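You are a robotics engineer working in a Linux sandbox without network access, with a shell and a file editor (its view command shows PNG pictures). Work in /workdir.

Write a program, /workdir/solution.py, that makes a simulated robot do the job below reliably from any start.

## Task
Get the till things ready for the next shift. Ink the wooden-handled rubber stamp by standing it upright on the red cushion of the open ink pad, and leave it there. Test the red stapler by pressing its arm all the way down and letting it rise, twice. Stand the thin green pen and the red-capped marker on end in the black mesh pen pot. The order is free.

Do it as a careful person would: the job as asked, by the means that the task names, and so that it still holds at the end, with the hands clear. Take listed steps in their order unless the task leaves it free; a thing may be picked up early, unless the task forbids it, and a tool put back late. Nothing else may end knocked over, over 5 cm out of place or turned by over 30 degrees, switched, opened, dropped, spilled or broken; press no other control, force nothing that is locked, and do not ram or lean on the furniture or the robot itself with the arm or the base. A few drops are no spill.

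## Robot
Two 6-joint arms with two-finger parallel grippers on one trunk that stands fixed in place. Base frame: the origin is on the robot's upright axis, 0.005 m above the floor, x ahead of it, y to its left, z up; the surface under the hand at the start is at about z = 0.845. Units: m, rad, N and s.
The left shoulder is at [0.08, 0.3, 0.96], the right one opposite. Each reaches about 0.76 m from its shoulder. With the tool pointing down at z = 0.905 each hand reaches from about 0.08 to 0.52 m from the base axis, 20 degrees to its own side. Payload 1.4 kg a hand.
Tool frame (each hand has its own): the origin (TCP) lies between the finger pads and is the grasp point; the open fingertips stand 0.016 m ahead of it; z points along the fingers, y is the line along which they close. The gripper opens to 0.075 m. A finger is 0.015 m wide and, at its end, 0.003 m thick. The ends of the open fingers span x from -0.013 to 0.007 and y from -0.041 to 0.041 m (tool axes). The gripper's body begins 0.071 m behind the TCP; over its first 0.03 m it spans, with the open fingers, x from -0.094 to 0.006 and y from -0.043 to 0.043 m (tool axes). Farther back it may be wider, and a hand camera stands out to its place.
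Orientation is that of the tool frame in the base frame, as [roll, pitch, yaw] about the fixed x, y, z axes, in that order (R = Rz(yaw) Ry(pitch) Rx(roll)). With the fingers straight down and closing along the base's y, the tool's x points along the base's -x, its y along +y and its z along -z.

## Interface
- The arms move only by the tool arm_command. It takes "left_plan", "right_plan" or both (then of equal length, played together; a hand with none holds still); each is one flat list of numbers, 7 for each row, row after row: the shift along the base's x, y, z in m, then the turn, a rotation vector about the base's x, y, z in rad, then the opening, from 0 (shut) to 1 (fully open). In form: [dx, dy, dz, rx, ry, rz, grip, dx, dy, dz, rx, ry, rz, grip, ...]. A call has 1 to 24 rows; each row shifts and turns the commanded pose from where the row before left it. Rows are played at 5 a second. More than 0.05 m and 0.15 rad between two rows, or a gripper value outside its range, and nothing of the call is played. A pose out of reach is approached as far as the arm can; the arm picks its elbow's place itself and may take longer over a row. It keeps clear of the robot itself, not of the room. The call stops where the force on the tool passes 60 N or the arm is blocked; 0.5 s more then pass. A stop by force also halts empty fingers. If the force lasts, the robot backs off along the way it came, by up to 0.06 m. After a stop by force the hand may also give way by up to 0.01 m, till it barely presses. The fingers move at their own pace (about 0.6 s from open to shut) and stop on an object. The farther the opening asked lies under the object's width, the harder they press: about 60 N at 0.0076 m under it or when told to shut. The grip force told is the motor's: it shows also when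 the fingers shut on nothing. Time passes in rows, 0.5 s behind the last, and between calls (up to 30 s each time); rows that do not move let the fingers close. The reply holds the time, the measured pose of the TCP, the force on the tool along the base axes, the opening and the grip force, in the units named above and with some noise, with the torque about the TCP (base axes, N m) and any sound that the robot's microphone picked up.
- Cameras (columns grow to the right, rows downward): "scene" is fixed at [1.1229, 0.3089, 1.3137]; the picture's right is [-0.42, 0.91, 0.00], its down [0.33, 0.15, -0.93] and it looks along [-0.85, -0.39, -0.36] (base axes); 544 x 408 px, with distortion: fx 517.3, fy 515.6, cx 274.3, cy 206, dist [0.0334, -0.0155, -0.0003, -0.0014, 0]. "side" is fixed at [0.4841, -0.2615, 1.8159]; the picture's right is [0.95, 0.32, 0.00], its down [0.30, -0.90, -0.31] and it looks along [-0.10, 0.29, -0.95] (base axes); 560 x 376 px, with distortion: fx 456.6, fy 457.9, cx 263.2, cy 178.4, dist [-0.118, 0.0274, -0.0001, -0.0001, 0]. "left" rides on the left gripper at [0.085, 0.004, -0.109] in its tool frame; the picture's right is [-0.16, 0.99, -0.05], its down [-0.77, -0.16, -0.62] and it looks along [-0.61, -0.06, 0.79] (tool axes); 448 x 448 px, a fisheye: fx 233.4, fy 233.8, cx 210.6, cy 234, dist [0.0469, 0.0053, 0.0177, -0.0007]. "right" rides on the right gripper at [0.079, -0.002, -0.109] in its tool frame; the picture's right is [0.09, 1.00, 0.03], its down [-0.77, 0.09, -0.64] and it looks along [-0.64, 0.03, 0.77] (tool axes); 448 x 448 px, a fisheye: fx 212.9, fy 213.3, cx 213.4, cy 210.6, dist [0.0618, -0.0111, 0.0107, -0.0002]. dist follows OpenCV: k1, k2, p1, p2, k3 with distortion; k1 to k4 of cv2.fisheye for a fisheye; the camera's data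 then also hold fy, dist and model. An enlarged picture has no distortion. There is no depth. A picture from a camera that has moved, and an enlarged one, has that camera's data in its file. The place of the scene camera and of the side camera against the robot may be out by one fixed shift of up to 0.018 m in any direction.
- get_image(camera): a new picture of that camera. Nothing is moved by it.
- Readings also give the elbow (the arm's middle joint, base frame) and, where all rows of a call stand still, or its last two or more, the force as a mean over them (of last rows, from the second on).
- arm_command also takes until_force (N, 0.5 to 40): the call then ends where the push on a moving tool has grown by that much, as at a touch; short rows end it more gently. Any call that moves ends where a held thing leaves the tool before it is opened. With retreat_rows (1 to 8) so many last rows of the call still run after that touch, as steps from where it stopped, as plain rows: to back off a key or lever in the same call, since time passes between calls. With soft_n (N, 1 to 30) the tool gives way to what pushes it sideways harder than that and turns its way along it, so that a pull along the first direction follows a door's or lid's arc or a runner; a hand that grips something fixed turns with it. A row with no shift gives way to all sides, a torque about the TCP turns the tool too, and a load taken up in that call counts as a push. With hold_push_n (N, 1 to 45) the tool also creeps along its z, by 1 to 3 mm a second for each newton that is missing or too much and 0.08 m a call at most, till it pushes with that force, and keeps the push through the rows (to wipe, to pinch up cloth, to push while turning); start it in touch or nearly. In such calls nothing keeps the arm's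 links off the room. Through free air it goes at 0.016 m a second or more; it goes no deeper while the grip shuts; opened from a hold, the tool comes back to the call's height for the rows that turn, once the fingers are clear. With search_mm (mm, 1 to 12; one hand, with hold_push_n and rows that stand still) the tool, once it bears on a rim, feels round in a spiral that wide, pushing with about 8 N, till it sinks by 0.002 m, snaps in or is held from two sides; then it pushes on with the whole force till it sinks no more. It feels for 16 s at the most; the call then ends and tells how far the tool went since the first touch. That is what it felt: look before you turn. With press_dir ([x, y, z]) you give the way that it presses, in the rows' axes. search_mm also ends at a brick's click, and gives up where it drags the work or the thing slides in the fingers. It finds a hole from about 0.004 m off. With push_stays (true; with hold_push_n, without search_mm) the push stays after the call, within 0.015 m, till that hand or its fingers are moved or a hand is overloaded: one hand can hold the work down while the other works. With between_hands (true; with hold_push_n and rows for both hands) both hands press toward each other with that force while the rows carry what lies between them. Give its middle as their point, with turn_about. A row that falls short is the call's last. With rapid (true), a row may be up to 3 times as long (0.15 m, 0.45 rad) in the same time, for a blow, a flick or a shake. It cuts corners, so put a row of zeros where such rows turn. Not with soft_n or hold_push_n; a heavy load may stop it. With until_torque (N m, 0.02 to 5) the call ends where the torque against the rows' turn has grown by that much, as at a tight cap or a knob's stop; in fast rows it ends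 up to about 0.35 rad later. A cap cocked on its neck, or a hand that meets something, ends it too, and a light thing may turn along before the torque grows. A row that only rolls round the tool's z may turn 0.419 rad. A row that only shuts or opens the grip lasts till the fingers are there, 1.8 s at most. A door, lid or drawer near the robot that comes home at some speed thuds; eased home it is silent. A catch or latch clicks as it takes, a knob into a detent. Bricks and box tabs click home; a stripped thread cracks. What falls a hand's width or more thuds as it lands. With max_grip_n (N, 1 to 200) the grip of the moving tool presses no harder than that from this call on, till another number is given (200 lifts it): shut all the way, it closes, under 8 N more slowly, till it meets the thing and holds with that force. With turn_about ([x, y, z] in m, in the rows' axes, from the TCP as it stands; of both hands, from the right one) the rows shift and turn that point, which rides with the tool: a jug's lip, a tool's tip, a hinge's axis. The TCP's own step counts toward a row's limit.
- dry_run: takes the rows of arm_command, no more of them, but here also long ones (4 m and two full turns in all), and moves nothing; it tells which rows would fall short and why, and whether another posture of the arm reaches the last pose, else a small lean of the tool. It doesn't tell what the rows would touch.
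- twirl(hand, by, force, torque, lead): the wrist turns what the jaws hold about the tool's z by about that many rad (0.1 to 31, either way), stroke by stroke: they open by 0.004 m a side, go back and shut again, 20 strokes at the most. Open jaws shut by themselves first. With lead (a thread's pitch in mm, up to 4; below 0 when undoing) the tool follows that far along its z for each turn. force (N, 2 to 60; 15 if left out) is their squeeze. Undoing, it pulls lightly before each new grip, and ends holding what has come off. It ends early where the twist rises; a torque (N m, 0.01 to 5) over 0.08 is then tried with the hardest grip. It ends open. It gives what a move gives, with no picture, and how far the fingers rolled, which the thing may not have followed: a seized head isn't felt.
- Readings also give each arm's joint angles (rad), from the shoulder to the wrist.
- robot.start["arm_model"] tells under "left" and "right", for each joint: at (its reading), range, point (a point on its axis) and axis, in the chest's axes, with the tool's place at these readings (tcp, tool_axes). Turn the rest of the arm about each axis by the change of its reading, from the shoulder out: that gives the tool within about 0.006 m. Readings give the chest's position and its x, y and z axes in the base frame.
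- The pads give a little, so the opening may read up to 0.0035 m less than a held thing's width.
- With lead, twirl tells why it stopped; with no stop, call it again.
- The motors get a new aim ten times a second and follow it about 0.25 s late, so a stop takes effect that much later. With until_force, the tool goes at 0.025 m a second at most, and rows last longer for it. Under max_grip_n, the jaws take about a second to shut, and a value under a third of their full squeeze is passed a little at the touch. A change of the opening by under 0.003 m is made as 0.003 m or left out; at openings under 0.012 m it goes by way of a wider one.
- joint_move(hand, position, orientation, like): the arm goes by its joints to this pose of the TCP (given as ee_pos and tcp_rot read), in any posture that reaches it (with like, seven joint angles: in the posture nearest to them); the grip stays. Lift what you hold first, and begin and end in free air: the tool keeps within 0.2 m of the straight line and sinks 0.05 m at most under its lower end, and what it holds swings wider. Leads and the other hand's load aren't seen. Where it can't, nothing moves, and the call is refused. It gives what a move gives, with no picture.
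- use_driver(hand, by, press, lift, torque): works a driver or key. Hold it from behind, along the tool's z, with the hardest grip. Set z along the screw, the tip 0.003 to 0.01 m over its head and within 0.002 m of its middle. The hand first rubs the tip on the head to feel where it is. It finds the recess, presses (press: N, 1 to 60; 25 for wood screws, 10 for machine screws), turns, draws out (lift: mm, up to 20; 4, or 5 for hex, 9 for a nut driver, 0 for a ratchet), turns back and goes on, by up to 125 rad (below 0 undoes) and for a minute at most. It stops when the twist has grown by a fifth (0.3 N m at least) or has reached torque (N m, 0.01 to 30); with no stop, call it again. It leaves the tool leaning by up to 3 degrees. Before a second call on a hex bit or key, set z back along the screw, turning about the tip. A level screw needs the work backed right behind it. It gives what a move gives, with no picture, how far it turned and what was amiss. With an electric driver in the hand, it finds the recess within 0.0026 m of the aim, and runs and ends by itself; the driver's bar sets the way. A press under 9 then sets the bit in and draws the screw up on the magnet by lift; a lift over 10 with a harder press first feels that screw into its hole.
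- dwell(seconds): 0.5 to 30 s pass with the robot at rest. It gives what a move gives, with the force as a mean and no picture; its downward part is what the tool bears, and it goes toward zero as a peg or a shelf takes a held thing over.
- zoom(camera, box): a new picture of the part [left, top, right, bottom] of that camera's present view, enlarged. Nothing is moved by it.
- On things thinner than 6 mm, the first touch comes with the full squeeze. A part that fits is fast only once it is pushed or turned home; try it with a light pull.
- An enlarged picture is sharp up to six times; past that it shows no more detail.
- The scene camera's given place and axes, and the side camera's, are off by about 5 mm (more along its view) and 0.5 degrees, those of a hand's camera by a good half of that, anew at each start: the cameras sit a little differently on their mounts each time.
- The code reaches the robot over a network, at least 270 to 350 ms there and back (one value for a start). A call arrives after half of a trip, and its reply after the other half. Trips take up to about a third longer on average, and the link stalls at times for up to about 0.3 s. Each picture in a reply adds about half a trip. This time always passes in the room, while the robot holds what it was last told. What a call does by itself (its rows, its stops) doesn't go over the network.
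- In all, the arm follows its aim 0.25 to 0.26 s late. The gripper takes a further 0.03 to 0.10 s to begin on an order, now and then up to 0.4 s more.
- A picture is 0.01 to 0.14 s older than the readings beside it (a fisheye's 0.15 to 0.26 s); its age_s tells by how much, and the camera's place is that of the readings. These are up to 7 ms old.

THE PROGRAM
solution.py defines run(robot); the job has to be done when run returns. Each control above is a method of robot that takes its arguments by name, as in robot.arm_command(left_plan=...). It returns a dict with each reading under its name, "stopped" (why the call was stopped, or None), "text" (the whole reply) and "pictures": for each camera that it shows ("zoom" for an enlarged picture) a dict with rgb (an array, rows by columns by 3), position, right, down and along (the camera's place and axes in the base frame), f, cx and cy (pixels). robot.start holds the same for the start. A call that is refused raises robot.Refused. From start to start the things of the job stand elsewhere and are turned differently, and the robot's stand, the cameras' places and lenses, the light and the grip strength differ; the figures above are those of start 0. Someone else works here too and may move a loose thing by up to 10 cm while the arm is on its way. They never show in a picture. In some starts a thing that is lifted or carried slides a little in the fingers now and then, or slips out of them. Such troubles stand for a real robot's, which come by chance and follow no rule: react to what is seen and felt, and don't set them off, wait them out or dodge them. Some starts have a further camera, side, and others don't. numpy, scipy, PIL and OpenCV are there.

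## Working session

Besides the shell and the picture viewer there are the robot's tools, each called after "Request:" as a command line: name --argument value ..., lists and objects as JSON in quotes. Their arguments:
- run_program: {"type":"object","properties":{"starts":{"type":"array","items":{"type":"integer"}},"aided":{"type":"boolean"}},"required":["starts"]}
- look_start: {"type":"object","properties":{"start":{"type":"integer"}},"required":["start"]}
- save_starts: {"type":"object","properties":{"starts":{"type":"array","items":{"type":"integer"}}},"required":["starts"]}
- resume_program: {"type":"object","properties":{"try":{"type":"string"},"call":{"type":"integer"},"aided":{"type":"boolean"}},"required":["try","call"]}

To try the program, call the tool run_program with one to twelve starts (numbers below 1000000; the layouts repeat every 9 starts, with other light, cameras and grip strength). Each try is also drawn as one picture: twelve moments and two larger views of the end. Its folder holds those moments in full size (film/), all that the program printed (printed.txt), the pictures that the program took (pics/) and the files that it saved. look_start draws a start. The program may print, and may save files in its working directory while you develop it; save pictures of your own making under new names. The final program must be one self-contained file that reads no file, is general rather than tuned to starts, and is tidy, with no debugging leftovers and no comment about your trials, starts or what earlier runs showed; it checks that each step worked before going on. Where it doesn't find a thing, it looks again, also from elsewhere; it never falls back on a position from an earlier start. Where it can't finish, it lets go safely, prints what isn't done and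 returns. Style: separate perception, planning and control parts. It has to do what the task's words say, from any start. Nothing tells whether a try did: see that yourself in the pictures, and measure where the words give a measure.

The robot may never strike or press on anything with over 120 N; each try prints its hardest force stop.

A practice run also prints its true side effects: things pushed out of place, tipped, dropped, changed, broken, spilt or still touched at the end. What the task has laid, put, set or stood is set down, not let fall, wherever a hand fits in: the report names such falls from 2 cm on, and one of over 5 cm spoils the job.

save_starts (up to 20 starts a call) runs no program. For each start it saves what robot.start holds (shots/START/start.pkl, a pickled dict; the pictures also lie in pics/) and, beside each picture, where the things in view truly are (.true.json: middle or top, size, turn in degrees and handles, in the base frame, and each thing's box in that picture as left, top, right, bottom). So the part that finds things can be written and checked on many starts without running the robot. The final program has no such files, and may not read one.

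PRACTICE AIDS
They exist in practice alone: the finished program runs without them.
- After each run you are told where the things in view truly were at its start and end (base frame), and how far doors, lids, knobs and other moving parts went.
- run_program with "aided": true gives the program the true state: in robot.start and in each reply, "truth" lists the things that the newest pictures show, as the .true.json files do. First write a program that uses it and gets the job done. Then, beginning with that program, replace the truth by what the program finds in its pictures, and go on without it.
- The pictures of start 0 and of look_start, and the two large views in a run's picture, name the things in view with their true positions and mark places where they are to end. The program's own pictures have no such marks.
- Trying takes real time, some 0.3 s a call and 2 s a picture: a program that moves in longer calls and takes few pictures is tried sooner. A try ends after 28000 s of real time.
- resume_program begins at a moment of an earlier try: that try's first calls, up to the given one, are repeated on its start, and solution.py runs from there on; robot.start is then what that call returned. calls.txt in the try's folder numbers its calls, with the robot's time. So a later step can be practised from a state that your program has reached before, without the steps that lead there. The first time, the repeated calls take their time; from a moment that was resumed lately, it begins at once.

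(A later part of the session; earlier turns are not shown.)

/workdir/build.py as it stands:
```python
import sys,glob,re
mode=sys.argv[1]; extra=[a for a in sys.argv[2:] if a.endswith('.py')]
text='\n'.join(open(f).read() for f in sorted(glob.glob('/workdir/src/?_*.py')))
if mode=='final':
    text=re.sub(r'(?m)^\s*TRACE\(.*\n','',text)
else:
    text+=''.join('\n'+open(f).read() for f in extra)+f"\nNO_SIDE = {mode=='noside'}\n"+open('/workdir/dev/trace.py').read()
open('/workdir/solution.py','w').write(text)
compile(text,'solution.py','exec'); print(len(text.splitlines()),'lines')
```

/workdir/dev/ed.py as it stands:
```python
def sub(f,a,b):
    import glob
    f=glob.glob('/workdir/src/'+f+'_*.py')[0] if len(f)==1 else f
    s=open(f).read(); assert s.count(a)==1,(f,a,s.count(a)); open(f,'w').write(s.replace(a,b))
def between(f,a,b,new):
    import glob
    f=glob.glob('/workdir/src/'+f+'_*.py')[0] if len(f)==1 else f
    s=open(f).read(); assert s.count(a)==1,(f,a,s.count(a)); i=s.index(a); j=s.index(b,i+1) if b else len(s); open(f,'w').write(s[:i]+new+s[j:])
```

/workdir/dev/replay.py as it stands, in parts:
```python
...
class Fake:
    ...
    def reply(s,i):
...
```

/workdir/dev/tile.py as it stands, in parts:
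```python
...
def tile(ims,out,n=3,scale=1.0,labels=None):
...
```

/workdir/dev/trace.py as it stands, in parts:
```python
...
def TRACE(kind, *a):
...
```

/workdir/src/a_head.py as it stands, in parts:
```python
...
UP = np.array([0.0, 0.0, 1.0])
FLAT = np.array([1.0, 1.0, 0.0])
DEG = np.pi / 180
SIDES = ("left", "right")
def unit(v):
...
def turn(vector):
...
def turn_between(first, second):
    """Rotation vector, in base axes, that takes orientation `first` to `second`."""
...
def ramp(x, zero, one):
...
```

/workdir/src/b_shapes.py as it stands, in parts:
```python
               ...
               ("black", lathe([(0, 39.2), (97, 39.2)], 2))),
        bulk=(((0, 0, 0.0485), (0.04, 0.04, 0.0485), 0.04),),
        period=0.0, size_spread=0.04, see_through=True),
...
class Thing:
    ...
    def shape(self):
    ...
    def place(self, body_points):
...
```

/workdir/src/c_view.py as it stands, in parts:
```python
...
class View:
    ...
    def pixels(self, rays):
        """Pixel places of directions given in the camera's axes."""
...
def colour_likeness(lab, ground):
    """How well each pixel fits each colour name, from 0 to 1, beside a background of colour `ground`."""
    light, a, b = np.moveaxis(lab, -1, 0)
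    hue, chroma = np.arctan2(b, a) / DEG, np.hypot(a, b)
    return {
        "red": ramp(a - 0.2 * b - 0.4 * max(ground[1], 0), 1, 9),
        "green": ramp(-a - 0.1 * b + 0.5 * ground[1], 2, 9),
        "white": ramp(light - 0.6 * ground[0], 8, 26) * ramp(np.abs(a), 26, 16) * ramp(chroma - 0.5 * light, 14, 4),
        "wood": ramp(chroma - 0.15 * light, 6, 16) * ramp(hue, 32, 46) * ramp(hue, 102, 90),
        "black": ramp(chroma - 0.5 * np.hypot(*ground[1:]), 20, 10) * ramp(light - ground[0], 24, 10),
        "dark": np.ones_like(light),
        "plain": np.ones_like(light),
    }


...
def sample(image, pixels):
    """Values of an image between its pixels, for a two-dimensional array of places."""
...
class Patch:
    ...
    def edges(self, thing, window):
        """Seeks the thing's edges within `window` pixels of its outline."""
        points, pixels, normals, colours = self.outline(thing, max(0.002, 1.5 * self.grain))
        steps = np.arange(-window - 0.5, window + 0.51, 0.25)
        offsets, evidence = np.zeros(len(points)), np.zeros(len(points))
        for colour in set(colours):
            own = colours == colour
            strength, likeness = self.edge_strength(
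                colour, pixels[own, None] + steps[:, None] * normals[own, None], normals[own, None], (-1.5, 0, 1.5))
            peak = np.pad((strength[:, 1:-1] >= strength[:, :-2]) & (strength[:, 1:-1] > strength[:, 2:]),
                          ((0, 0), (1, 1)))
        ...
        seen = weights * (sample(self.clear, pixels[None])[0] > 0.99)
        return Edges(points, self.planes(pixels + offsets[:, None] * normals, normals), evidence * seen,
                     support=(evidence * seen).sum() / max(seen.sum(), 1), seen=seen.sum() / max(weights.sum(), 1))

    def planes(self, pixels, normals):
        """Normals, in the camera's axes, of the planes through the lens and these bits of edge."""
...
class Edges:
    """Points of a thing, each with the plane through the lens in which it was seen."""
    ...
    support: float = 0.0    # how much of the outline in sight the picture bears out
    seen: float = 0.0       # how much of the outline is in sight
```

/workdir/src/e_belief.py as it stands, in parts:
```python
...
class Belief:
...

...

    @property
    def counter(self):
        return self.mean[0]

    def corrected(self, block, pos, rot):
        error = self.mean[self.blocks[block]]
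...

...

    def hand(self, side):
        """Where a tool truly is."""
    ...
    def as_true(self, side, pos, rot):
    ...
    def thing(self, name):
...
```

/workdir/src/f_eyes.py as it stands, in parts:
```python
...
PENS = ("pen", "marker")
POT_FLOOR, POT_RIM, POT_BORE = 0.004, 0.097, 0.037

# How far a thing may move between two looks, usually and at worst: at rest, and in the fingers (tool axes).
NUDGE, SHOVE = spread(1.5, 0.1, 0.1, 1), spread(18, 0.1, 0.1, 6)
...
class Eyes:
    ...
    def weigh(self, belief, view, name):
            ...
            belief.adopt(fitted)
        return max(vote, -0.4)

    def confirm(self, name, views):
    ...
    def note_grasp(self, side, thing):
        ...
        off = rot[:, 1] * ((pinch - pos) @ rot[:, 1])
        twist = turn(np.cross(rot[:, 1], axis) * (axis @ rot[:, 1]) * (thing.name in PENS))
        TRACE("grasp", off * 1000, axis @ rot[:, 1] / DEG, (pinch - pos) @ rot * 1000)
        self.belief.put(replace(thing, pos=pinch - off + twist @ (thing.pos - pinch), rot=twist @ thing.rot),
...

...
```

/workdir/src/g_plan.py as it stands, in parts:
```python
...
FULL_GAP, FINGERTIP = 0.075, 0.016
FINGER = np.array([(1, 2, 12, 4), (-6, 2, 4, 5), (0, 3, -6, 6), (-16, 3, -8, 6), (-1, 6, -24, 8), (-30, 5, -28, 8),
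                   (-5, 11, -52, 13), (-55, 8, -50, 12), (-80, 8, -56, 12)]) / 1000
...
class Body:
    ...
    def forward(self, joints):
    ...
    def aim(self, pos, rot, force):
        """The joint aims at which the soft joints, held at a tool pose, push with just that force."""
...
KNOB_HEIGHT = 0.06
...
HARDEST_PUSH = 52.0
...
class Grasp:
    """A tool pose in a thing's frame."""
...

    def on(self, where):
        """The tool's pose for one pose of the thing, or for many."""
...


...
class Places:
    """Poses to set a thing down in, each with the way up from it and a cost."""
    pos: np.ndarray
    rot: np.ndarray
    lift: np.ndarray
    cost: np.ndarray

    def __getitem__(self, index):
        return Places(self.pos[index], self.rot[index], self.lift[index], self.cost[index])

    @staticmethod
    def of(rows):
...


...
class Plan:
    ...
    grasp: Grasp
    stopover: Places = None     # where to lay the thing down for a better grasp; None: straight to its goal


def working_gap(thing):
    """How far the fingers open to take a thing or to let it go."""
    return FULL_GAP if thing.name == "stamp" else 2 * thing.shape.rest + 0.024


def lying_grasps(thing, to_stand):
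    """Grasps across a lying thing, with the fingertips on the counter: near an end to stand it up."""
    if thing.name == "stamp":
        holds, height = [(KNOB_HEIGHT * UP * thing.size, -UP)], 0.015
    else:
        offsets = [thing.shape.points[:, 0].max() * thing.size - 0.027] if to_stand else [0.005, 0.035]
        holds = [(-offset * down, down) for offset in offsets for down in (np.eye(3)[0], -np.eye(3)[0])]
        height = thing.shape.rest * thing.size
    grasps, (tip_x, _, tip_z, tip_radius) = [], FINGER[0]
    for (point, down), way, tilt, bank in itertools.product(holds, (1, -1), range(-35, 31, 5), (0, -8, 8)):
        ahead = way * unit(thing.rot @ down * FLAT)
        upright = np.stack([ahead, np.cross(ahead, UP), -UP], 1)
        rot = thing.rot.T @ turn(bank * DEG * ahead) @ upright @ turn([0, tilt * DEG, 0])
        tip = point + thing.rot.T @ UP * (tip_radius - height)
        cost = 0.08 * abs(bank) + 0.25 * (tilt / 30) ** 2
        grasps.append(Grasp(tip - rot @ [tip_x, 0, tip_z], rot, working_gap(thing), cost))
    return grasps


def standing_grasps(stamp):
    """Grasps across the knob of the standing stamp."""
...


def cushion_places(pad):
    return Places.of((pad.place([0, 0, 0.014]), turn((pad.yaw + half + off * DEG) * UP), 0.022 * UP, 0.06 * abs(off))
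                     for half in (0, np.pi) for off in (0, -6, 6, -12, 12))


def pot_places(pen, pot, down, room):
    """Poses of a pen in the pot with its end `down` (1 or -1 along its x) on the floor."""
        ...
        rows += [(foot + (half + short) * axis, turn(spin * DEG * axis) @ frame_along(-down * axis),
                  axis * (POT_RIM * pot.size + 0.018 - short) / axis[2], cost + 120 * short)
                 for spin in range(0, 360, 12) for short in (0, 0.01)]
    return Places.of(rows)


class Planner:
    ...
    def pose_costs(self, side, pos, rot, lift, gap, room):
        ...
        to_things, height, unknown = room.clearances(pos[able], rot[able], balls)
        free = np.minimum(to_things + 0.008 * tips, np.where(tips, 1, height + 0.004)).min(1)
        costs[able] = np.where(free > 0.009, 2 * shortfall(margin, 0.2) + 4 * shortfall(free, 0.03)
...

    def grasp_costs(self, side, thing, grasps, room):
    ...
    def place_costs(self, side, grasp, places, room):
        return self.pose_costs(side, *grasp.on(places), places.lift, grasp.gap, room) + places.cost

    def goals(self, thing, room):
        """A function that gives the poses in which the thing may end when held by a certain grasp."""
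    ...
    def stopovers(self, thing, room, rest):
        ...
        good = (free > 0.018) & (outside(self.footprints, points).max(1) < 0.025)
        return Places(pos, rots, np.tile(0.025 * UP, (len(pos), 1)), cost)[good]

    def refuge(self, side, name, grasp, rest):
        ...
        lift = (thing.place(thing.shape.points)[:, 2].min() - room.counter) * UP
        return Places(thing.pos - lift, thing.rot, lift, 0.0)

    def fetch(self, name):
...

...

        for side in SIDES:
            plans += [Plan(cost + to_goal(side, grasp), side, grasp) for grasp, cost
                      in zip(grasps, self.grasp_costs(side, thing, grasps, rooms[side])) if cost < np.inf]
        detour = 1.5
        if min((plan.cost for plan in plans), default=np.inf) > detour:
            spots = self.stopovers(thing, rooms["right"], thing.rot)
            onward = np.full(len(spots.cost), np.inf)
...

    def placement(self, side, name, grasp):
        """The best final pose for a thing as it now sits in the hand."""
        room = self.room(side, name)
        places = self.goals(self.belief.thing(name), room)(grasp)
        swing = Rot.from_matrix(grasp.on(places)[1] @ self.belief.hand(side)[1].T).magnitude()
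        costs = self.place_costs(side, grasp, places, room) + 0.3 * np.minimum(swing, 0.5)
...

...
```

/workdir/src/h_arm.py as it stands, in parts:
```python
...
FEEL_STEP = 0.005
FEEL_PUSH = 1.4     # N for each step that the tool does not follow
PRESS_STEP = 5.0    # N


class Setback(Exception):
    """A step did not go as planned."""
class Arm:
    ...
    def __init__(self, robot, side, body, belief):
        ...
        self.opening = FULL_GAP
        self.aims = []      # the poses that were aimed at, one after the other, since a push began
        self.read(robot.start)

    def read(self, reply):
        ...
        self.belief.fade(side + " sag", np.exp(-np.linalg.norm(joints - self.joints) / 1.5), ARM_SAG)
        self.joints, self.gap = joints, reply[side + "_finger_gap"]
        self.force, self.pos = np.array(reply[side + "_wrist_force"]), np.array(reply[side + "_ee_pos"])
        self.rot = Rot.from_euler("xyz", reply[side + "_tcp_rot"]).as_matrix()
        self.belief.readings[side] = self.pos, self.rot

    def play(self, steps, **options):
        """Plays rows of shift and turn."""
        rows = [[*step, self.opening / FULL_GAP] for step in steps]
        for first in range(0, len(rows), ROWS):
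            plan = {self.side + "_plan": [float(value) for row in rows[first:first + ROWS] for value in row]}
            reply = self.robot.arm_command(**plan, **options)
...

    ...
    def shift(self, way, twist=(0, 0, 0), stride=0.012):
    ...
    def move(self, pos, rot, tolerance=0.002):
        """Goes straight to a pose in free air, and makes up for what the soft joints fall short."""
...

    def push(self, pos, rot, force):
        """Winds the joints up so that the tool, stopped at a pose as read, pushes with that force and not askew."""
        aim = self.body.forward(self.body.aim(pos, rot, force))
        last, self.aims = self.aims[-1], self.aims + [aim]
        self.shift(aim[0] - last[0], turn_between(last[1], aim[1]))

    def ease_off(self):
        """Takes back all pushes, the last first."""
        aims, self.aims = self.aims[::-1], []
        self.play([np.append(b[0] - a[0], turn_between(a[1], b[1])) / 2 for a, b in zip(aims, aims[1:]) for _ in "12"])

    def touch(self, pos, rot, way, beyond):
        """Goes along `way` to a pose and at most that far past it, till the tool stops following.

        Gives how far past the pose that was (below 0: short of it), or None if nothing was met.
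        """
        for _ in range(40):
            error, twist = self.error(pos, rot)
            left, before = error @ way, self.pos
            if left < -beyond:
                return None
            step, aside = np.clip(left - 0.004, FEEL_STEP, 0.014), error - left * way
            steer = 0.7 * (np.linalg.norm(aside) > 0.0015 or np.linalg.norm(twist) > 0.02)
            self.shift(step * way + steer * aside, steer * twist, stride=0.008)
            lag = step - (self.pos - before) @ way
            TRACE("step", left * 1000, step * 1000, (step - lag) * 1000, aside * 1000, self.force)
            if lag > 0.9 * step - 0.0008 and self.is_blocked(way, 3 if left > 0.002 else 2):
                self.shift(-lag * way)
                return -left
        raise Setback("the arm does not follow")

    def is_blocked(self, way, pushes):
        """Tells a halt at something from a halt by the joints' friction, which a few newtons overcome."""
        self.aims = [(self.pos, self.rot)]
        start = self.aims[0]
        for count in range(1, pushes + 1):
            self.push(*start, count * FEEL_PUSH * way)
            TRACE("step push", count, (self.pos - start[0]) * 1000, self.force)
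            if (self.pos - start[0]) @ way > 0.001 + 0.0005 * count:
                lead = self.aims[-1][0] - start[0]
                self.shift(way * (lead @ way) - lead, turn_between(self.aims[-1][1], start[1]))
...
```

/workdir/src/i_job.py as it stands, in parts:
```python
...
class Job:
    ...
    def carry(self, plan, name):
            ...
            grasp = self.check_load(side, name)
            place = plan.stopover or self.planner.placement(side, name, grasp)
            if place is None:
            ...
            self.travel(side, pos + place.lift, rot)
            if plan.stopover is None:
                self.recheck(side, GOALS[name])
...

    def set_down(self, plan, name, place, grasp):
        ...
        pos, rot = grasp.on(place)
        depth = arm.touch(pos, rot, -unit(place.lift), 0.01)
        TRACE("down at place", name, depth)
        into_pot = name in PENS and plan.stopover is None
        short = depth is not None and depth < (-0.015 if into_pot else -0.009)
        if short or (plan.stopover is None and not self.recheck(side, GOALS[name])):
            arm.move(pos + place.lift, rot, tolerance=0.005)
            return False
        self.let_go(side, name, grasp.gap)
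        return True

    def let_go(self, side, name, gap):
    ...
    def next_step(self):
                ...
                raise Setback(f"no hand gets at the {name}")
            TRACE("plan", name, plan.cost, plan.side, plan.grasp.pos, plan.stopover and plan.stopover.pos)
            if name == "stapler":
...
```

View /workdir/dev/v/p.png

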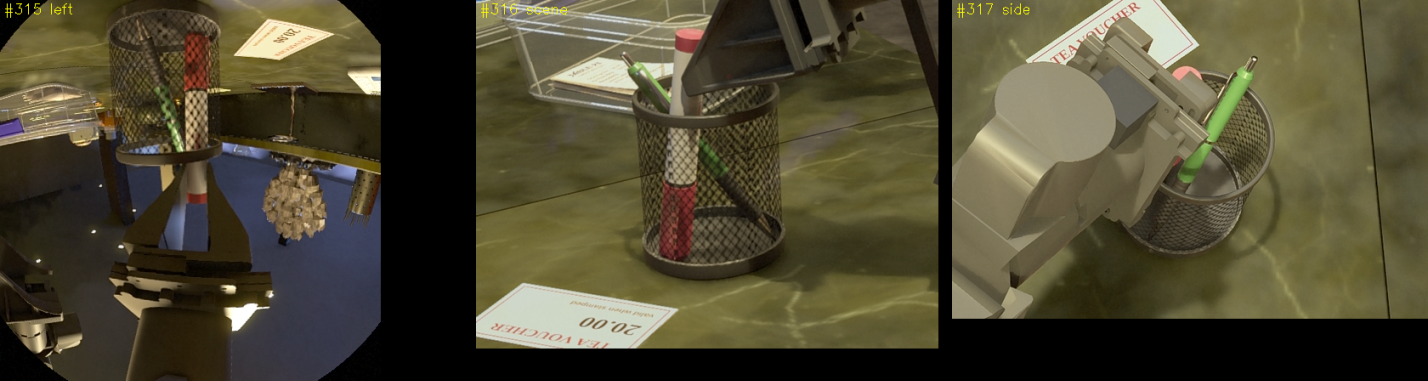

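```bash
cd /workdir && cat > dev/p.py <<'E'
from ed import *
# ---- control
sub('h','''FEEL_PUSH = 1.4     # N for each step that the tool does not follow
PRESS_STEP = 5.0    # N
''','''PRESS_STEP = 5.0    # N
''')
sub('h','''        self.aims = []      # the poses that were aimed at, one after the other, since a push began
''','''        self.pos, self.rot = body.tcp, body.tool
        self.lead = np.zeros(6)     # by how much the command has run ahead of the tool since that last moved freely
''')
sub('h','''        self.force, self.pos = np.array(reply[side + "_wrist_force"]), np.array(reply[side + "_ee_pos"])
        self.rot = Rot.from_euler("xyz", reply[side + "_tcp_rot"]).as_matrix()
        self.belief.readings[side] = self.pos, self.rot
''','''        pos, rot = np.array(reply[side + "_ee_pos"]), Rot.from_euler("xyz", reply[side + "_tcp_rot"]).as_matrix()
        self.lead -= np.append(pos - self.pos, turn_between(self.rot, rot))
        self.belief.readings[side] = self.pos, self.rot = pos, rot
''')
sub('h','''        self.joints, self.gap = joints, reply[side + "_finger_gap"]
''','''        self.joints, self.gap, self.force = joints, reply[side + "_finger_gap"], reply[side + "_wrist_force"]
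''')
sub('h','''        rows = [[*step, self.opening / FULL_GAP] for step in steps]
''','''        rows = [[*step, self.opening / FULL_GAP] for step in steps]
        self.lead += np.sum(steps, axis=0)
''')
between('h','    def push(self',None,'''    def push(self, pos, rot, force):
        """Winds the joints up so that the tool, stopped at a pose as read, pushes with that force and not askew."""
        pos, rot = self.body.forward(self.body.aim(pos, rot, force))
        self.shift(pos - self.pos - self.lead[:3], turn_between(self.rot, rot) - self.lead[3:])

    def ease_off(self):
        self.shift(-self.lead[:3], -self.lead[3:])

    def touch(self, pos, rot, way, beyond):
        """Goes along `way` to a pose and at most that far past it, till the tool stops following.

        Gives how far past the pose that was (below 0: short of it), or None if nothing was met.  The joints
        stick for some millimetres even in free air, so only a halt over several steps counts as a touch.
        """
        self.lead[:] = 0
        halted_at, lag = self.pos, 0.0
        for _ in range(50):
            error, twist = self.error(pos, rot)
            left = error @ way
            aside = error - left * way
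            if lag > (0.019 if left > 0.002 else 0.014):
                self.ease_off()
                return -left
            if lag:
                give = (self.body.forward(self.body.aim(self.pos, self.rot, way))[0] - self.pos) @ way
                lag += FEEL_STEP
                self.push(self.pos + aside, turn(twist) @ self.rot, way * (self.lead[:3] @ way + FEEL_STEP) / give)
            elif left < -beyond:
                return None
            else:
                lag = np.clip(left - 0.004, FEEL_STEP, 0.014)
                steer = 0.7 * (np.linalg.norm(aside) > 0.0015 or np.linalg.norm(twist) > 0.02)
                self.shift(lag * way + steer * aside, steer * twist, stride=0.008)
            TRACE("step", left * 1000, lag * 1000, (self.pos - halted_at) @ way * 1000, aside * 1000, self.force)
            if (self.pos - halted_at) @ way > 0.001 + 0.12 * lag:
                self.lead[:] = 0
                halted_at, lag = self.pos, 0.0
        raise Setback("the arm does not follow")

    def press(self, travel):
        """Pushes down what the tool touches till it has given about `travel` and gives no more, then lifts off.

        Tells whether it got there.
        """
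        start, rot, depths = self.pos, self.rot, [0.0]

        def bottomed(count):
            return (len(depths) > count and 0.8 * travel < depths[-1 - count] < 2.5 * travel
                    and abs(depths[-1] - depths[-1 - count]) < 0.00035 * PRESS_STEP * count)

        try:
            while not bottomed(2) and len(depths) < 16 and np.linalg.norm(self.force) < HARDEST_PUSH:
                self.push(start - depths[-1] * UP, rot, -len(depths) * PRESS_STEP * UP)
                depths.append(start[2] - self.pos[2])
                TRACE("press", PRESS_STEP * (len(depths) - 1), (self.pos - start) * 1000, self.force)
                if np.linalg.norm((self.pos - start) * FLAT) > 0.022:
                    return False
            return bottomed(1)
        finally:
            self.push(start + 0.016 * UP, rot, 0 * UP)
            self.move(*self.belief.as_true(self.side, start + 0.014 * UP, rot), tolerance=0.004)
''')
# ---- shapes, colours
sub('b','bulk=(((0, 0, 0.0485), (0.04, 0.04, 0.0485), 0.04),),','bulk=(((0, 0, 0.0505), (0.04, 0.04, 0.0505), 0.04),),')
sub('c','''"wood": ramp(chroma - 0.15 * light, 6, 16) * ramp(hue, 32, 46) * ramp(hue, 102, 90),''',
 '''"wood": ramp(chroma / (light + 8), 0.18, 0.36) * ramp(hue + shade * 30, 32, 46) * ramp(hue, 102, 90),''')
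sub('c','''    hue, chroma = np.arctan2(b, a) / DEG, np.hypot(a, b)
''','''    hue, chroma, shade = np.arctan2(b, a) / DEG, np.hypot(a, b), ramp(np.hypot(a, b), 25, 10)
''')
sub('c','''        return Edges(points, self.planes(pixels + offsets[:, None] * normals, normals), evidence * seen,
                     support=(evidence * seen).sum() / max(seen.sum(), 1), seen=seen.sum() / max(weights.sum(), 1))
''','''        light, total = sample(self.lab, pixels[None])[0, :, 0], max(seen.sum(), 1)
        return Edges(points, self.planes(pixels + offsets[:, None] * normals, normals), evidence * seen,
                     evidence @ seen / total, total / max(weights.sum(), 1), ramp(light, 6, 24) @ seen / total)
''')
sub('c','''    seen: float = 0.0       # how much of the outline is in sight
''','''    seen: float = 0.0       # how much of the outline is in sight
    lit: float = 0.0        # how much of that is out of deep shadow
''')
sub('f','''        return max(vote, -0.4)
''','''        return vote if vote > 0 else max(vote, -0.4) * edges.lit
''')
sub('f','''        twist = turn(np.cross(rot[:, 1], axis) * (axis @ rot[:, 1]) * (thing.name in PENS))
''','''        twist = turn(unit(np.cross(rot[:, 1], axis)) * np.arcsin(axis @ rot[:, 1]) * (thing.name in PENS))
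''')
# ---- planning
sub('g','''    def on(self, where):''','''    @property
    def release_gap(self):
        return self.gap - 0.008

    def on(self, where):''')
sub('g','''    stopover: Places = None     # where to lay the thing down for a better grasp; None: straight to its goal
''','''    stopovers: Places = None    # where the thing may be laid down for a better grasp; None: straight to its goal
''')
sub('g','''    """Poses to set a thing down in, each with the way up from it and a cost."""
    pos: np.ndarray
    rot: np.ndarray
    lift: np.ndarray
    cost: np.ndarray

    def __getitem__(self, index):
        return Places(self.pos[index], self.rot[index], self.lift[index], self.cost[index])
''','''    """Poses to set a thing down in."""
    pos: np.ndarray
    rot: np.ndarray
    lift: np.ndarray        # the way up from there
    beyond: np.ndarray      # how much lower the hand may feel for the ground
    cost: np.ndarray

    def __getitem__(self, index):
        return Places(*(column[index] for column in vars(self).values()))
''')
sub('g','''    """How far the fingers open to take a thing or to let it go."""''','''    """How far the fingers open to take a thing."""''')
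between('g','def lying_grasps(','def standing_grasps','''def lying_grasps(thing, to_stand):
    """Grasps across a lying thing, with the fingertips on the counter: near an end to stand it up, else any."""
    skews, banks = [0], (0, -8, 8) if to_stand else (0, -8, 8, -16, 16)
    if thing.name == "stamp":
        axis, offsets, height = UP, [KNOB_HEIGHT], 0.015
    else:
        axis, height = np.eye(3)[0], thing.shape.rest * thing.size
        offsets, skews = ((-0.044, 0.044), skews) if to_stand else ((-0.035, 0, 0.035), (0, -25, 25))
    grasps, (tip_x, _, tip_z, tip_radius) = [], FINGER[0]
    for way, skew, bank, tilt in itertools.product((1, -1), skews, banks, range(-35, 31, 5)):
        ahead = way * turn(skew * DEG * UP) @ unit(thing.rot @ axis * FLAT)
        upright = np.stack([ahead, np.cross(ahead, UP), -UP], 1)
        rot = thing.rot.T @ turn(bank * DEG * ahead) @ upright @ turn([0, tilt * DEG, 0])
        pos = thing.rot.T @ UP * (tip_radius - height) - rot @ [tip_x, 0, tip_z]
        cost = (bank / 10) ** 2 + 0.1 * abs(skew) + 0.25 * (tilt / 30) ** 2
        grasps += [Grasp(pos + offset * thing.size * axis, rot, working_gap(thing), cost) for offset in offsets]
    return grasps


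''')
between('g','def cushion_places(','def pot_places','''def cushion_places(pad):
    return Places.of((pad.place(CUSHION), turn(pad.yaw * UP + (half + off) * DEG * UP), 0.022 * UP, 0.01, abs(off) / 16)
                     for half in (0, 180) for off in (0, -6, 6, -12, 12))


''')
sub('f','''POT_FLOOR, POT_RIM, POT_BORE = 0.004, 0.097, 0.037
''','''POT_FLOOR, POT_RIM, POT_BORE = 0.004, 0.097, 0.037
CUSHION = 0.014 * UP
''')
sub('g','''                  axis * (POT_RIM * pot.size + 0.018 - short) / axis[2], cost + 120 * short)
                 for spin in range(0, 360, 12) for short in (0, 0.01)]
''','''                  axis * (POT_RIM * pot.size + 0.02 - short) / axis[2], 0.006 - short, cost + 120 * short)
                 for spin in range(0, 360, 12) for short in (0, 0.008)]
''')
sub('g','to_things + 0.008 * tips','to_things + 0.006 * tips')
sub('g','''places.lift, grasp.gap, room) + places.cost''','''places.lift, grasp.release_gap, room) + places.cost''')
sub('g','''        return Places(pos, rots, np.tile(0.025 * UP, (len(pos), 1)), cost)[good]
''','''        return Places(pos, rots, np.tile(0.025 * UP, (len(pos), 1)), np.full(len(pos), 0.01), cost)[good]
''')
sub('g','''thing.rot, lift, 0.0)''','''thing.rot, lift, 0.01, 0.0)''')
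sub('g','''            for side in SIDES:
                for grasp, cost in zip(grasps, self.grasp_costs(side, thing, grasps, rooms[side])):
                    if cost < np.inf and len(best):
                        costs = self.place_costs(side, grasp, spots, rooms[side])
                        plans.append(Plan(detour + cost + costs.min(), side, grasp, spots[costs.argmin()]))
''','''            for side in SIDES:
                costs = self.grasp_costs(side, thing, grasps, rooms[side])
                for k in np.argsort(costs)[:min(np.isfinite(costs).sum(), 80)]:
                    rest = self.place_costs(side, grasps[k], spots, rooms[side]).min(initial=np.inf)
                    plans.append(Plan(detour + costs[k] + rest, side, grasps[k], spots))
''')
sub('g','''    def placement(self, side, name, grasp):
        """The best final pose for a thing as it now sits in the hand."""
        room = self.room(side, name)
        places = self.goals(self.belief.thing(name), room)(grasp)
''','''    def placement(self, plan, name, grasp):
        """The best pose to set a thing down in, as it now sits in the hand."""
        side, room = plan.side, self.room(plan.side, name)
        places = plan.stopovers or self.goals(self.belief.thing(name), room)(grasp)
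''')
# ---- job
sub('i','''plan.stopover or self.planner.placement(side, name, grasp)''','''self.planner.placement(plan, name, grasp)''')
sub('i','''            if plan.stopover is None:''','''            if not plan.stopovers:''')
sub('i','''-unit(place.lift), 0.01)''','''-unit(place.lift), place.beyond)''')
sub('i','''name in PENS and plan.stopover is None''','''name in PENS and not plan.stopovers''')
sub('i','''(plan.stopover is None and not''','''(not plan.stopovers and not''')
sub('i','''        self.let_go(side, name, grasp.gap)
        return True''','''        self.let_go(side, name, grasp.release_gap)
        return True''')
sub('i','''                self.let_go(side, name, grasp.gap)''','''                self.let_go(side, name, grasp.release_gap)''')
sub('i','''plan.grasp.pos, plan.stopover and plan.stopover.pos)''','''plan.grasp.pos, plan.grasp.cost, plan.stopovers and "stopover")''')
E
cd dev && python p.py && cd .. && python build.py dev
```

```text
1816 lines
```

Request:
run_program --starts '[5,7,13,14,15,16]' --aided true

```text
start 5: the program ran to its end; ended at 563 s after 379 calls; force stops 0; side effects: none; picture: runs/013_start5/film.png
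truly, at the start (base frame, m): rubber stamp middle [0.545, 0.019, 0.888], turned -92.0 degrees; ink pad top [0.512, 0.196, 0.863], turned -91.0 degrees; pen middle [0.421, -0.075, 0.854], turned -104.0 degrees; pen pot middle [0.577, -0.184, 0.9], turned -102.0 degrees; stapler arm middle [0.41, 0.113, 0.888], turned to -0.0 degrees (shut 0.0, open 9.0); marker pen middle [0.42, -0.181, 0.858], turned 1.0 degrees; front blue clip middle [0.385, -0.416, 0.904], turned to 160.0 degrees (shut 0.0, open 160.0); ink pad middle [0.548, 0.195, 0.857], turned -91.0 degrees; stapled receipt bundle middle [0.503, -0.474, 0.864], turned -150.0 degrees; stapler middle [0.409, 0.114, 0.864], turned -44.0 degrees; clear plastic box middle [0.446, -0.51, 0.89], turned -147.0 degrees; voucher card middle [0.681, -0.148, 0.849], turned -54.0 degrees; back blue clip middle [0.507, -0.604, 0.904], turned to 160.0 degrees (shut 0.0, open 160.0); binder clip middle [0.731, 0.042, 0.858], turned -65.0 degrees; place mat middle [0.709, 0.582, 0.851], its own corners [[0.551, 0.807, 0.851], [0.566, 0.365, 0.852], [0.862, 0.363, 0.851], [0.847, 0.805, 0.853]], 100% lying open
truly, at the end (base frame, m): rubber stamp middle [0.515, 0.196, 0.902], turned -91.0 degrees; ink pad top [0.512, 0.196, 0.863], turned -91.0 degrees; pen middle [0.574, -0.178, 0.913], turned 132.0 degrees; pen pot middle [0.577, -0.184, 0.9], turned -102.0 degrees; stapler arm middle [0.41, 0.113, 0.888], turned to -0.0 degrees (shut 0.0, open 9.0); marker pen middle [0.559, -0.201, 0.923], turned 13.0 degrees; front blue clip middle [0.385, -0.416, 0.904], turned to 160.0 degrees (shut 0.0, open 160.0); clear plastic box middle [0.446, -0.51, 0.89], turned -147.0 degrees; stapled receipt bundle middle [0.503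, -0.474, 0.864], turned -150.0 degrees; ink pad middle [0.548, 0.195, 0.857], turned -91.0 degrees; stapler middle [0.409, 0.114, 0.864], turned -44.0 degrees; back blue clip middle [0.507, -0.604, 0.904], turned to 160.0 degrees (shut 0.0, open 160.0); voucher card middle [0.681, -0.148, 0.849], turned -54.0 degrees
truly, parts that move: stapler arm turns from 0 (shut) to 9 (open) degrees: -0 at the start, -0 to 9 on the way, -0 at the end; front blue clip turns from 0 (shut) to 160 (open) degrees: 160 at the start, 160 to 160 on the way, 160 at the end; back blue clip turns from 0 (shut) to 160 (open) degrees: 160 at the start, 160 to 160 on the way, 160 at the end; printer feed button slides from 0 (shut) to 3 (open) mm: -0 at the start, -0 to -0 on the way, -0 at the end
[142] Setback in standing the pen in the pot: the pen is no longer where it was
[379] All done.
[379] cpu 144 calls 379 robot time 562.7

start 7: the program ran to its end; ended at 499 s after 326 calls; force stops 0; side effects: none; picture: runs/013_start7/film.png
truly, at the start (base frame, m): rubber stamp middle [0.665, 0.028, 0.899], turned -105.0 degrees; ink pad top [0.569, 0.185, 0.874], turned -72.0 degrees; pen middle [0.519, -0.059, 0.865], turned -92.0 degrees; pen pot middle [0.665, -0.194, 0.908], turned -81.0 degrees; stapler arm middle [0.473, 0.056, 0.9], turned to -0.0 degrees (shut 0.0, open 9.0); marker pen middle [0.526, -0.182, 0.869], turned -5.0 degrees; ink pad middle [0.604, 0.196, 0.868], turned -72.0 degrees; front blue clip middle [0.524, -0.507, 0.915], turned to 160.0 degrees (shut 0.0, open 160.0); stapler middle [0.472, 0.055, 0.875], turned 62.0 degrees; stapled receipt bundle middle [0.652, -0.479, 0.875], turned -112.0 degrees; clear plastic box middle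 [0.629, -0.543, 0.901], turned -109.0 degrees; back blue clip middle [0.735, -0.579, 0.915], turned to 160.0 degrees (shut 0.0, open 160.0)
truly, at the end (base frame, m): rubber stamp middle [0.574, 0.183, 0.913], turned -71.0 degrees; ink pad top [0.569, 0.185, 0.874], turned -72.0 degrees; pen middle [0.696, -0.172, 0.923], turned 94.0 degrees; pen pot middle [0.702, -0.176, 0.908], turned -65.0 degrees; stapler arm middle [0.472, 0.057, 0.9], turned to -0.0 degrees (shut 0.0, open 9.0); marker pen middle [0.709, -0.197, 0.966], turned 135.0 degrees; front blue clip middle [0.524, -0.507, 0.915], turned to 160.0 degrees (shut 0.0, open 160.0); ink pad middle [0.604, 0.196, 0.868], turned -72.0 degrees; stapler middle [0.471, 0.056, 0.875], turned 62.0 degrees; stapled receipt bundle middle [0.652, -0.479, 0.875], turned -112.0 degrees; clear plastic box middle [0.629, -0.543, 0.901], turned -109.0 degrees
truly, parts that move: stapler arm turns from 0 (shut) to 9 (open) degrees: -0 at the start, -0 to 9 on the way, -0 at the end; front blue clip turns from 0 (shut) to 160 (open) degrees: 160 at the start, 160 to 160 on the way, 160 at the end; back blue clip turns from 0 (shut) to 160 (open) degrees: 160 at the start, 160 to 160 on the way, 160 at the end; printer feed button slides from 0 (shut) to 3 (open) mm: -0 at the start, -0 to -0 on the way, -0 at the end; left bar cupboard door turns from 0 (shut) to 108 (open) degrees: 0 at the start, 0 to 0 on the way, 0 at the end
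[313] Setback in standing the marker in the pot: stopped in row 1 (right hand): the held thing left the tool; the commanded pose is now the measured one
[326] All done.
[326] cpu 118 calls 326 robot time 498.4

start 13: the program ran to its end; ended at 590 s after 364 calls; force stops 0; side effects: none; picture: runs/013_start13/film.png
truly, at the start (base frame, m): rubber stamp middle [0.594, -0.117, 0.889], turned -110.0 degrees; ink pad top [0.529, 0.058, 0.864], turned -81.0 degrees; pen middle [0.445, -0.161, 0.855], turned -85.0 degrees; pen pot middle [0.595, -0.313, 0.9], turned -86.0 degrees; stapler arm middle [0.463, -0.038, 0.888], turned to -0.0 degrees (shut 0.0, open 9.0); marker pen middle [0.424, -0.303, 0.859], turned 5.0 degrees; stapler middle [0.461, -0.038, 0.865], turned -22.0 degrees; ink pad middle [0.565, 0.063, 0.858], turned -81.0 degrees; stapled receipt bundle middle [0.443, -0.6, 0.865], turned -129.0 degrees; front blue clip middle [0.312, -0.589, 0.905], turned to 160.0 degrees (shut 0.0, open 160.0); voucher card middle [0.734, -0.197, 0.85], turned -109.0 degrees; clear plastic box middle [0.403, -0.654, 0.891], turned -126.0 degrees; back blue clip middle [0.494, -0.719, 0.905], turned to 160.0 degrees (shut 0.0, open 160.0); place mat middle [0.804, 0.44, 0.851], its own corners [[0.67, 0.681, 0.852], [0.637, 0.24, 0.852], [0.932, 0.206, 0.852], [0.965, 0.647, 0.854]], 100% lying open; binder clip middle [0.804, -0.113, 0.858], turned -110.0 degrees
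truly, at the end (base frame, m): rubber stamp middle [0.533, 0.061, 0.903], turned -81.0 degrees; ink pad top [0.529, 0.058, 0.864], turned -81.0 degrees; pen middle [0.663, -0.296, 0.856], turned -50.0 degrees; pen pot middle [0.595, -0.313, 0.9], turned -86.0 degrees; stapler arm middle [0.462, -0.038, 0.888], turned to -0.0 degrees (shut 0.0, open 9.0); marker pen middle [0.597, -0.314, 0.923], turned 12.0 degrees; front blue clip middle [0.312, -0.589, 0.905], turned to 160.0 degrees (shut 0.0, open 160.0); stapled receipt bundle middle [0.443, -0.6, 0.865], turned -129.0 degrees; stapler middle [0.461, -0.038, 0.865], turned -23.0 degrees; clear plastic box middle [0.403, -0.654, 0.891], turned -126.0 degrees; ink pad middle [0.565, 0.063, 0.858], turned -81.0 degrees; back blue clip middle [0.494, -0.719, 0.905], turned to 160.0 degrees (shut 0.0, open 160.0)
truly, parts that move: stapler arm turns from 0 (shut) to 9 (open) degrees: -0 at the start, -0 to 9 on the way, -0 at the end; front blue clip turns from 0 (shut) to 160 (open) degrees: 160 at the start, 160 to 160 on the way, 160 at the end; back blue clip turns from 0 (shut) to 160 (open) degrees: 160 at the start, 160 to 160 on the way, 160 at the end; printer feed button slides from 0 (shut) to 3 (open) mm: -0 at the start, -0 to -0 on the way, -0 at the end; left bar cupboard door turns from 0 (shut) to 108 (open) degrees: 0 at the start, 0 to 0 on the way, 0 at the end
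[144] Setback in standing the pen in the pot: the pen is no longer where it was
[186] Setback in standing the pen in the pot: stopped in row 9 (right hand): the held thing left the tool; the commanded pose is now the measured one
[324] Setback in standing the pen in the pot: no hand gets at the pen
[334] Setback in standing the pen in the pot: no hand gets at the pen
[344] Setback in standing the pen in the pot: no hand gets at the pen
[354] Setback in standing the pen in the pot: no hand gets at the pen
[364] Not done: standing the pen in the pot.
[364] cpu 141 calls 364 robot time 590.2

start 14: the program ran to its end; ended at 378 s after 245 calls; force stops 0; side effects: none; picture: runs/013_start14/film.png
truly, at the start (base frame, m): rubber stamp middle [0.545, 0.019, 0.888], turned -92.0 degrees; ink pad top [0.512, 0.196, 0.863], turned -91.0 degrees; pen middle [0.421, -0.075, 0.854], turned -104.0 degrees; pen pot middle [0.577, -0.184, 0.9], turned -102.0 degrees; stapler arm middle [0.41, 0.113, 0.888], turned to -0.0 degrees (shut 0.0, open 9.0); marker pen middle [0.42, -0.181, 0.858], turned 1.0 degrees; front blue clip middle [0.385, -0.416, 0.904], turned to 160.0 degrees (shut 0.0, open 160.0); ink pad middle [0.548, 0.195, 0.857], turned -91.0 degrees; stapled receipt bundle middle [0.503, -0.474, 0.864], turned -150.0 degrees; stapler middle [0.409, 0.114, 0.864], turned -44.0 degrees; clear plastic box middle [0.446, -0.51, 0.89], turned -147.0 degrees; back blue clip middle [0.507, -0.604, 0.904], turned to 160.0 degrees (shut 0.0, open 160.0); voucher card middle [0.681, -0.148, 0.849], turned -54.0 degrees; binder clip middle [0.731, 0.042, 0.858], turned -65.0 degrees; place mat middle [0.709, 0.582, 0.851], its own corners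 [[0.551, 0.807, 0.851], [0.566, 0.365, 0.852], [0.862, 0.363, 0.851], [0.847, 0.805, 0.853]], 100% lying open; printer feed button middle [0.834, 0.202, 0.937], slid to -0.0 (shut 0.0, open 0.003)
truly, at the end (base frame, m): rubber stamp middle [0.519, 0.195, 0.902], turned -92.0 degrees; ink pad top [0.512, 0.196, 0.863], turned -91.0 degrees; pen middle [0.582, -0.186, 0.913], turned 156.0 degrees; pen pot middle [0.577, -0.184, 0.9], turned -102.0 degrees; stapler arm middle [0.41, 0.113, 0.888], turned to -0.0 degrees (shut 0.0, open 9.0); marker pen middle [0.409, -0.195, 0.857], turned 5.0 degrees; front blue clip middle [0.385, -0.416, 0.904], turned to 160.0 degrees (shut 0.0, open 160.0); clear plastic box middle [0.446, -0.51, 0.89], turned -147.0 degrees; stapled receipt bundle middle [0.503, -0.474, 0.864], turned -150.0 degrees; stapler middle [0.409, 0.114, 0.864], turned -44.0 degrees; voucher card middle [0.681, -0.148, 0.849], turned -54.0 degrees; back blue clip middle [0.507, -0.604, 0.904], turned to 160.0 degrees (shut 0.0, open 160.0); ink pad middle [0.548, 0.195, 0.857], turned -91.0 degrees; binder clip middle [0.731, 0.042, 0.858], turned -65.0 degrees
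truly, parts that move: stapler arm turns from 0 (shut) to 9 (open) degrees: -0 at the start, -0 to 5 on the way, -0 at the end; front blue clip turns from 0 (shut) to 160 (open) degrees: 160 at the start, 160 to 160 on the way, 160 at the end; back blue clip turns from 0 (shut) to 160 (open) degrees: 160 at the start, 160 to 160 on the way, 160 at the end; printer feed button slides from 0 (shut) to 3 (open) mm: -0 at the start, -0 to -0 on the way, -0 at the end
[31] Setback in pressing the stapler twice: the stapler's arm was not felt where it was seen
[63] Setback in pressing the stapler twice: the stapler's arm was not felt where it was seen
[244] Setback in standing the marker in the pot: stopped in row 3 (left hand): the held thing left the tool; the commanded pose is now the measured one
[245] Giving up: stopped in row 1 (left hand): the held thing left the tool; the commanded pose is now the measured one
[245] Not done: pressing the stapler twice; standing the marker in the pot.
[245] cpu 84 calls 245 robot time 377.5

start 15: the program ran to its end; ended at 722 s after 484 calls; force stops 0; side effects: none; picture: runs/013_start15/film.png
truly, at the start (base frame, m): rubber stamp middle [0.677, 0.038, 0.882], turned -76.0 degrees; ink pad top [0.577, 0.198, 0.857], turned -105.0 degrees; pen middle [0.51, -0.029, 0.848], turned -106.0 degrees; pen pot middle [0.673, -0.171, 0.894], turned -80.0 degrees; stapler arm middle [0.504, 0.09, 0.886], turned to -0.0 degrees (shut 0.0, open 9.0); marker pen middle [0.515, -0.161, 0.852], turned 4.0 degrees; stapled receipt bundle middle [0.532, -0.454, 0.858], turned -91.0 degrees; front blue clip middle [0.422, -0.525, 0.898], turned to 160.0 degrees (shut 0.0, open 160.0); ink pad middle [0.612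, 0.189, 0.851], turned -105.0 degrees; stapler middle [0.502, 0.09, 0.86], turned -1.0 degrees; clear plastic box middle [0.534, -0.521, 0.884], turned -88.0 degrees; back blue clip middle [0.645, -0.516, 0.898], turned to 160.0 degrees (shut 0.0, open 160.0)
truly, at the end (base frame, m): rubber stamp middle [0.58, 0.2, 0.896], turned -108.0 degrees; ink pad top [0.577, 0.198, 0.857], turned -105.0 degrees; pen middle [0.681, -0.171, 0.908], turned -35.0 degrees; pen pot middle [0.673, -0.171, 0.894], turned -80.0 degrees; stapler arm middle [0.504, 0.09, 0.886], turned to -0.0 degrees (shut 0.0, open 9.0); marker pen middle [0.652, -0.163, 0.916], turned 121.0 degrees; front blue clip middle [0.422, -0.525, 0.898], turned to 160.0 degrees (shut 0.0, open 160.0); stapled receipt bundle middle [0.532, -0.454, 0.858], turned -91.0 degrees; clear plastic box middle [0.534, -0.521, 0.884], turned -88.0 degrees; ink pad middle [0.612, 0.189, 0.851], turned -105.0 degrees; stapler middle [0.502, 0.09, 0.86], turned -1.0 degrees; back blue clip middle [0.645, -0.516, 0.898], turned to 160.0 degrees (shut 0.0, open 160.0)
truly, parts that move: stapler arm turns from 0 (shut) to 9 (open) degrees: -0 at the start, -0 to 9 on the way, -0 at the end; front blue clip turns from 0 (shut) to 160 (open) degrees: 160 at the start, 160 to 160 on the way, 160 at the end; back blue clip turns from 0 (shut) to 160 (open) degrees: 160 at the start, 160 to 160 on the way, 160 at the end; printer feed button slides from 0 (shut) to 3 (open) mm: -0 at the start, -0 to -0 on the way, -0 at the end; left bar cupboard door turns from 0 (shut) to 108 (open) degrees: 0 at the start, 0 to 0 on the way, 0 at the end
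[215] Setback in standing the pen in the pot: stopped in row 5 (right hand): the held thing left the tool; the commanded pose is now the measured one
[395] Setback in standing the marker in the pot: stopped in row 11 (right hand): the held thing left the tool; the commanded pose is now the measured one
[484] All done.
[484] cpu 155 calls 484 robot time 722.2

start 16: the program ran to its end; ended at 347 s after 235 calls; force stops 0; side effects: none; picture: runs/013_start16/film.png
truly, at the start (base frame, m): rubber stamp middle [0.665, 0.028, 0.899], turned -105.0 degrees; ink pad top [0.569, 0.185, 0.874], turned -72.0 degrees; pen middle [0.519, -0.059, 0.865], turned -92.0 degrees; pen pot middle [0.665, -0.194, 0.908], turned -81.0 degrees; stapler arm middle [0.473, 0.056, 0.9], turned to -0.0 degrees (shut 0.0, open 9.0); marker pen middle [0.526, -0.182, 0.869], turned -5.0 degrees; ink pad middle [0.604, 0.196, 0.868], turned -72.0 degrees; stapler middle [0.472, 0.055, 0.875], turned 62.0 degrees; front blue clip middle [0.524, -0.507, 0.915], turned to 160.0 degrees (shut 0.0, open 160.0); stapled receipt bundle middle [0.652, -0.479, 0.875], turned -112.0 degrees; clear plastic box middle [0.629, -0.543, 0.901], turned -109.0 degrees; back blue clip middle [0.735, -0.579, 0.915], turned to 160.0 degrees (shut 0.0, open 160.0)
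truly, at the end (base frame, m): rubber stamp middle [0.572, 0.183, 0.913], turned -72.0 degrees; ink pad top [0.569, 0.185, 0.874], turned -72.0 degrees; pen middle [0.687, -0.192, 0.93], turned 7.0 degrees; pen pot middle [0.666, -0.194, 0.908], turned -81.0 degrees; stapler arm middle [0.473, 0.056, 0.9], turned to -0.0 degrees (shut 0.0, open 9.0); marker pen middle [0.523, -0.179, 0.869], turned -5.0 degrees; stapler middle [0.472, 0.055, 0.875], turned 62.0 degrees; front blue clip middle [0.524, -0.507, 0.915], turned to 160.0 degrees (shut 0.0, open 160.0); ink pad middle [0.604, 0.196, 0.868], turned -72.0 degrees; stapled receipt bundle middle [0.652, -0.479, 0.875], turned -112.0 degrees; voucher card middle [0.816, -0.086, 0.86], turned -29.0 degrees; binder clip middle [0.837, -0.004, 0.869], turned -82.0 degrees; clear plastic box middle [0.629, -0.543, 0.901], turned -109.0 degrees
truly, parts that move: stapler arm turns from 0 (shut) to 9 (open) degrees: -0 at the start, -0 to 9 on the way, -0 at the end; front blue clip turns from 0 (shut) to 160 (open) degrees: 160 at the start, 160 to 160 on the way, 160 at the end; back blue clip turns from 0 (shut) to 160 (open) degrees: 160 at the start, 160 to 160 on the way, 160 at the end; printer feed button slides from 0 (shut) to 3 (open) mm: -0 at the start, -0 to -0 on the way, -0 at the end; left bar cupboard door turns from 0 (shut) to 108 (open) degrees: 0 at the start, 0 to 0 on the way, 0 at the end
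[234] Setback in standing the marker in the pot: the marker has slipped from the fingers
[235] Giving up: stopped in row 1 (right hand): the held thing left the tool; the commanded pose is now the measured one
[235] Not done: standing the marker in the pot.
[235] cpu 67 calls 235 robot time 347.0
```

```bash
cd /workdir && for d in runs/013_start{7,13,14,15,16}; do echo == $d; grep "grasp\|gripped\|load \|stopped:\|sound\|plan \|!!\|down at place" $d/trace.txt | cut -c1-125 | grep -B9 -A2 "stopped:" | grep -v stamp; done
```

```text
== runs/013_start7
[240 t345] load marker True 0.0155
[251 t360] down at place marker 0.0014
[265 t386] plan marker 2.0027 right [-0.046  0.     0.007] 0.0278 None
[288 t418] down at grasp marker 0.0006
[292 t423] gripped marker 0.0157
[292 t423] grasp [-1.758 -1.481 -0.016] 0.1292 [-1.253  2.299  7.336]
[297 t426] load marker True 0.0157
[305 t440] load marker True 0.0146
[312 t449] load marker True 0.0146
[313] stopped: stopped in row 1 (right hand): the held thing left the tool; the commanded pose is now the measured one
[313] !! Setback in standing the marker in the pot: stopped in row 1 (right hand): the held thing left the tool; the commande
[326] !! All done.
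== runs/013_start13
[135 t207] plan pen 0.4828 right [0.048 0.    0.011] 0.0278 None
[144] !! Setback in standing the pen in the pot: the pen is no longer where it was
[155 t243] plan pen 0.4341 right [0.048 0.    0.011] 0.0278 None
[175 t269] down at grasp pen 0.0039
[179 t274] gripped pen 0.0087
[179 t274] grasp [-1.636 -0.256 -0.006] -0.2853 [-1.405 -1.656  7.755]
[184 t276] load pen True 0.0087
[186] stopped: stopped in row 9 (right hand): the held thing left the tool; the commanded pose is now the measured one
[186] !! Setback in standing the pen in the pot: stopped in row 9 (right hand): the held thing left the tool; the commanded p
[195 t308] plan marker 1.9559 right [ 0.001 -0.     0.007] 0.0 stopover
== runs/013_start14
[163 t254] grasp [-1.961  0.471 -0.013] 0.1279 [1.084 2.016 6.201]
[168 t257] load pen True 0.0115
[176 t271] load pen True 0.0115
[183 t277] load pen True 0.0115
[199 t302] down at place pen None
[217 t335] plan marker 2.9957 left [-0.051 -0.     0.005] 0.1736 None
[239 t369] down at grasp marker -0.0012
[243 t374] gripped marker 0.0164
[243 t374] grasp [ 0.025 -1.625  0.024] 0.0426 [-2.832  1.625  6.041]
[244] stopped: stopped in row 3 (left hand): the held thing left the tool; the commanded pose is now the measured one
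[244] !! Setback in standing the marker in the pot: stopped in row 3 (left hand): the held thing left the tool; the commanded
[245] stopped: stopped in row 1 (left hand): the held thing left the tool; the commanded pose is now the measured one
[245] !! Giving up: stopped in row 1 (left hand): the held thing left the tool; the commanded pose is now the measured one
[245] !! Not done: pressing the stapler twice; standing the marker in the pot.
== runs/013_start15
[151 t224] grasp [-1.201  0.358 -0.001] -0.2941 [ 3.2    1.253 11.66 ]
[155 t226] load pen True 0.0088
[160 t236] load pen True 0.0088
[171 t251] down at place pen 0.0068
[184 t274] plan pen 0.4463 right [0.05 0.   0.01] 0.1111 None
[205 t303] down at grasp pen 0.0005
[209 t307] gripped pen 0.0086
[209 t307] grasp [-1.765 -2.757 -0.03 ] -0.3564 [-4.101  3.274 11.082]
[214 t310] load pen True 0.0086
[215] stopped: stopped in row 5 (right hand): the held thing left the tool; the commanded pose is now the measured one
[215] !! Setback in standing the pen in the pot: stopped in row 5 (right hand): the held thing left the tool; the commanded p
[226 t339] plan pen 1.424 right [0.046 0.    0.011] 0.0 None
--
[329 t480] grasp [ 0.063 -0.766  0.   ] -0.0339 [-0.003 -0.769  5.427]
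[334 t482] load marker True 0.0166
[339 t493] load marker True 0.0166
[351 t509] down at place marker 0.0059
[365 t538] plan marker 1.7386 right [0.049 0.    0.006] 0.0278 None
[385 t568] down at grasp marker 0.0019
[389 t572] gripped marker 0.0202
[389 t572] grasp [-3.737 -2.437 -0.044] -0.2515 [-1.181  4.461  6.391]
[394 t575] load marker True 0.0202
[395] stopped: stopped in row 11 (right hand): the held thing left the tool; the commanded pose is now the measured one
[395] !! Setback in standing the marker in the pot: stopped in row 11 (right hand): the held thing left the tool; the command
[406 t608] plan marker 2.6985 right [ 0.052 -0.     0.005] 0.1736 None
== runs/013_start16
[160 t241] grasp [-0.271  0.009 -0.001] -0.0911 [-1.568 -0.271  9.145]
[165 t244] load pen True 0.0081
[173 t257] load pen True 0.0081
[189 t281] down at place pen 0.004
[207 t312] plan marker 3.4229 right [-0.035  0.     0.007] 0.0278 stopover
[228 t339] down at grasp marker 0.001
[232 t343] gripped marker 0.0159
[232 t343] grasp [-0.16  -1.564 -0.007] 0.5009 [ 1.232 -1.572  6.902]
[234] !! Setback in standing the marker in the pot: the marker has slipped from the fingers
[235] stopped: stopped in row 1 (right hand): the held thing left the tool; the commanded pose is now the measured one
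[235] !! Giving up: stopped in row 1 (right hand): the held thing left the tool; the commanded pose is now the measured one
[235] !! Not done: standing the marker in the pot.
```

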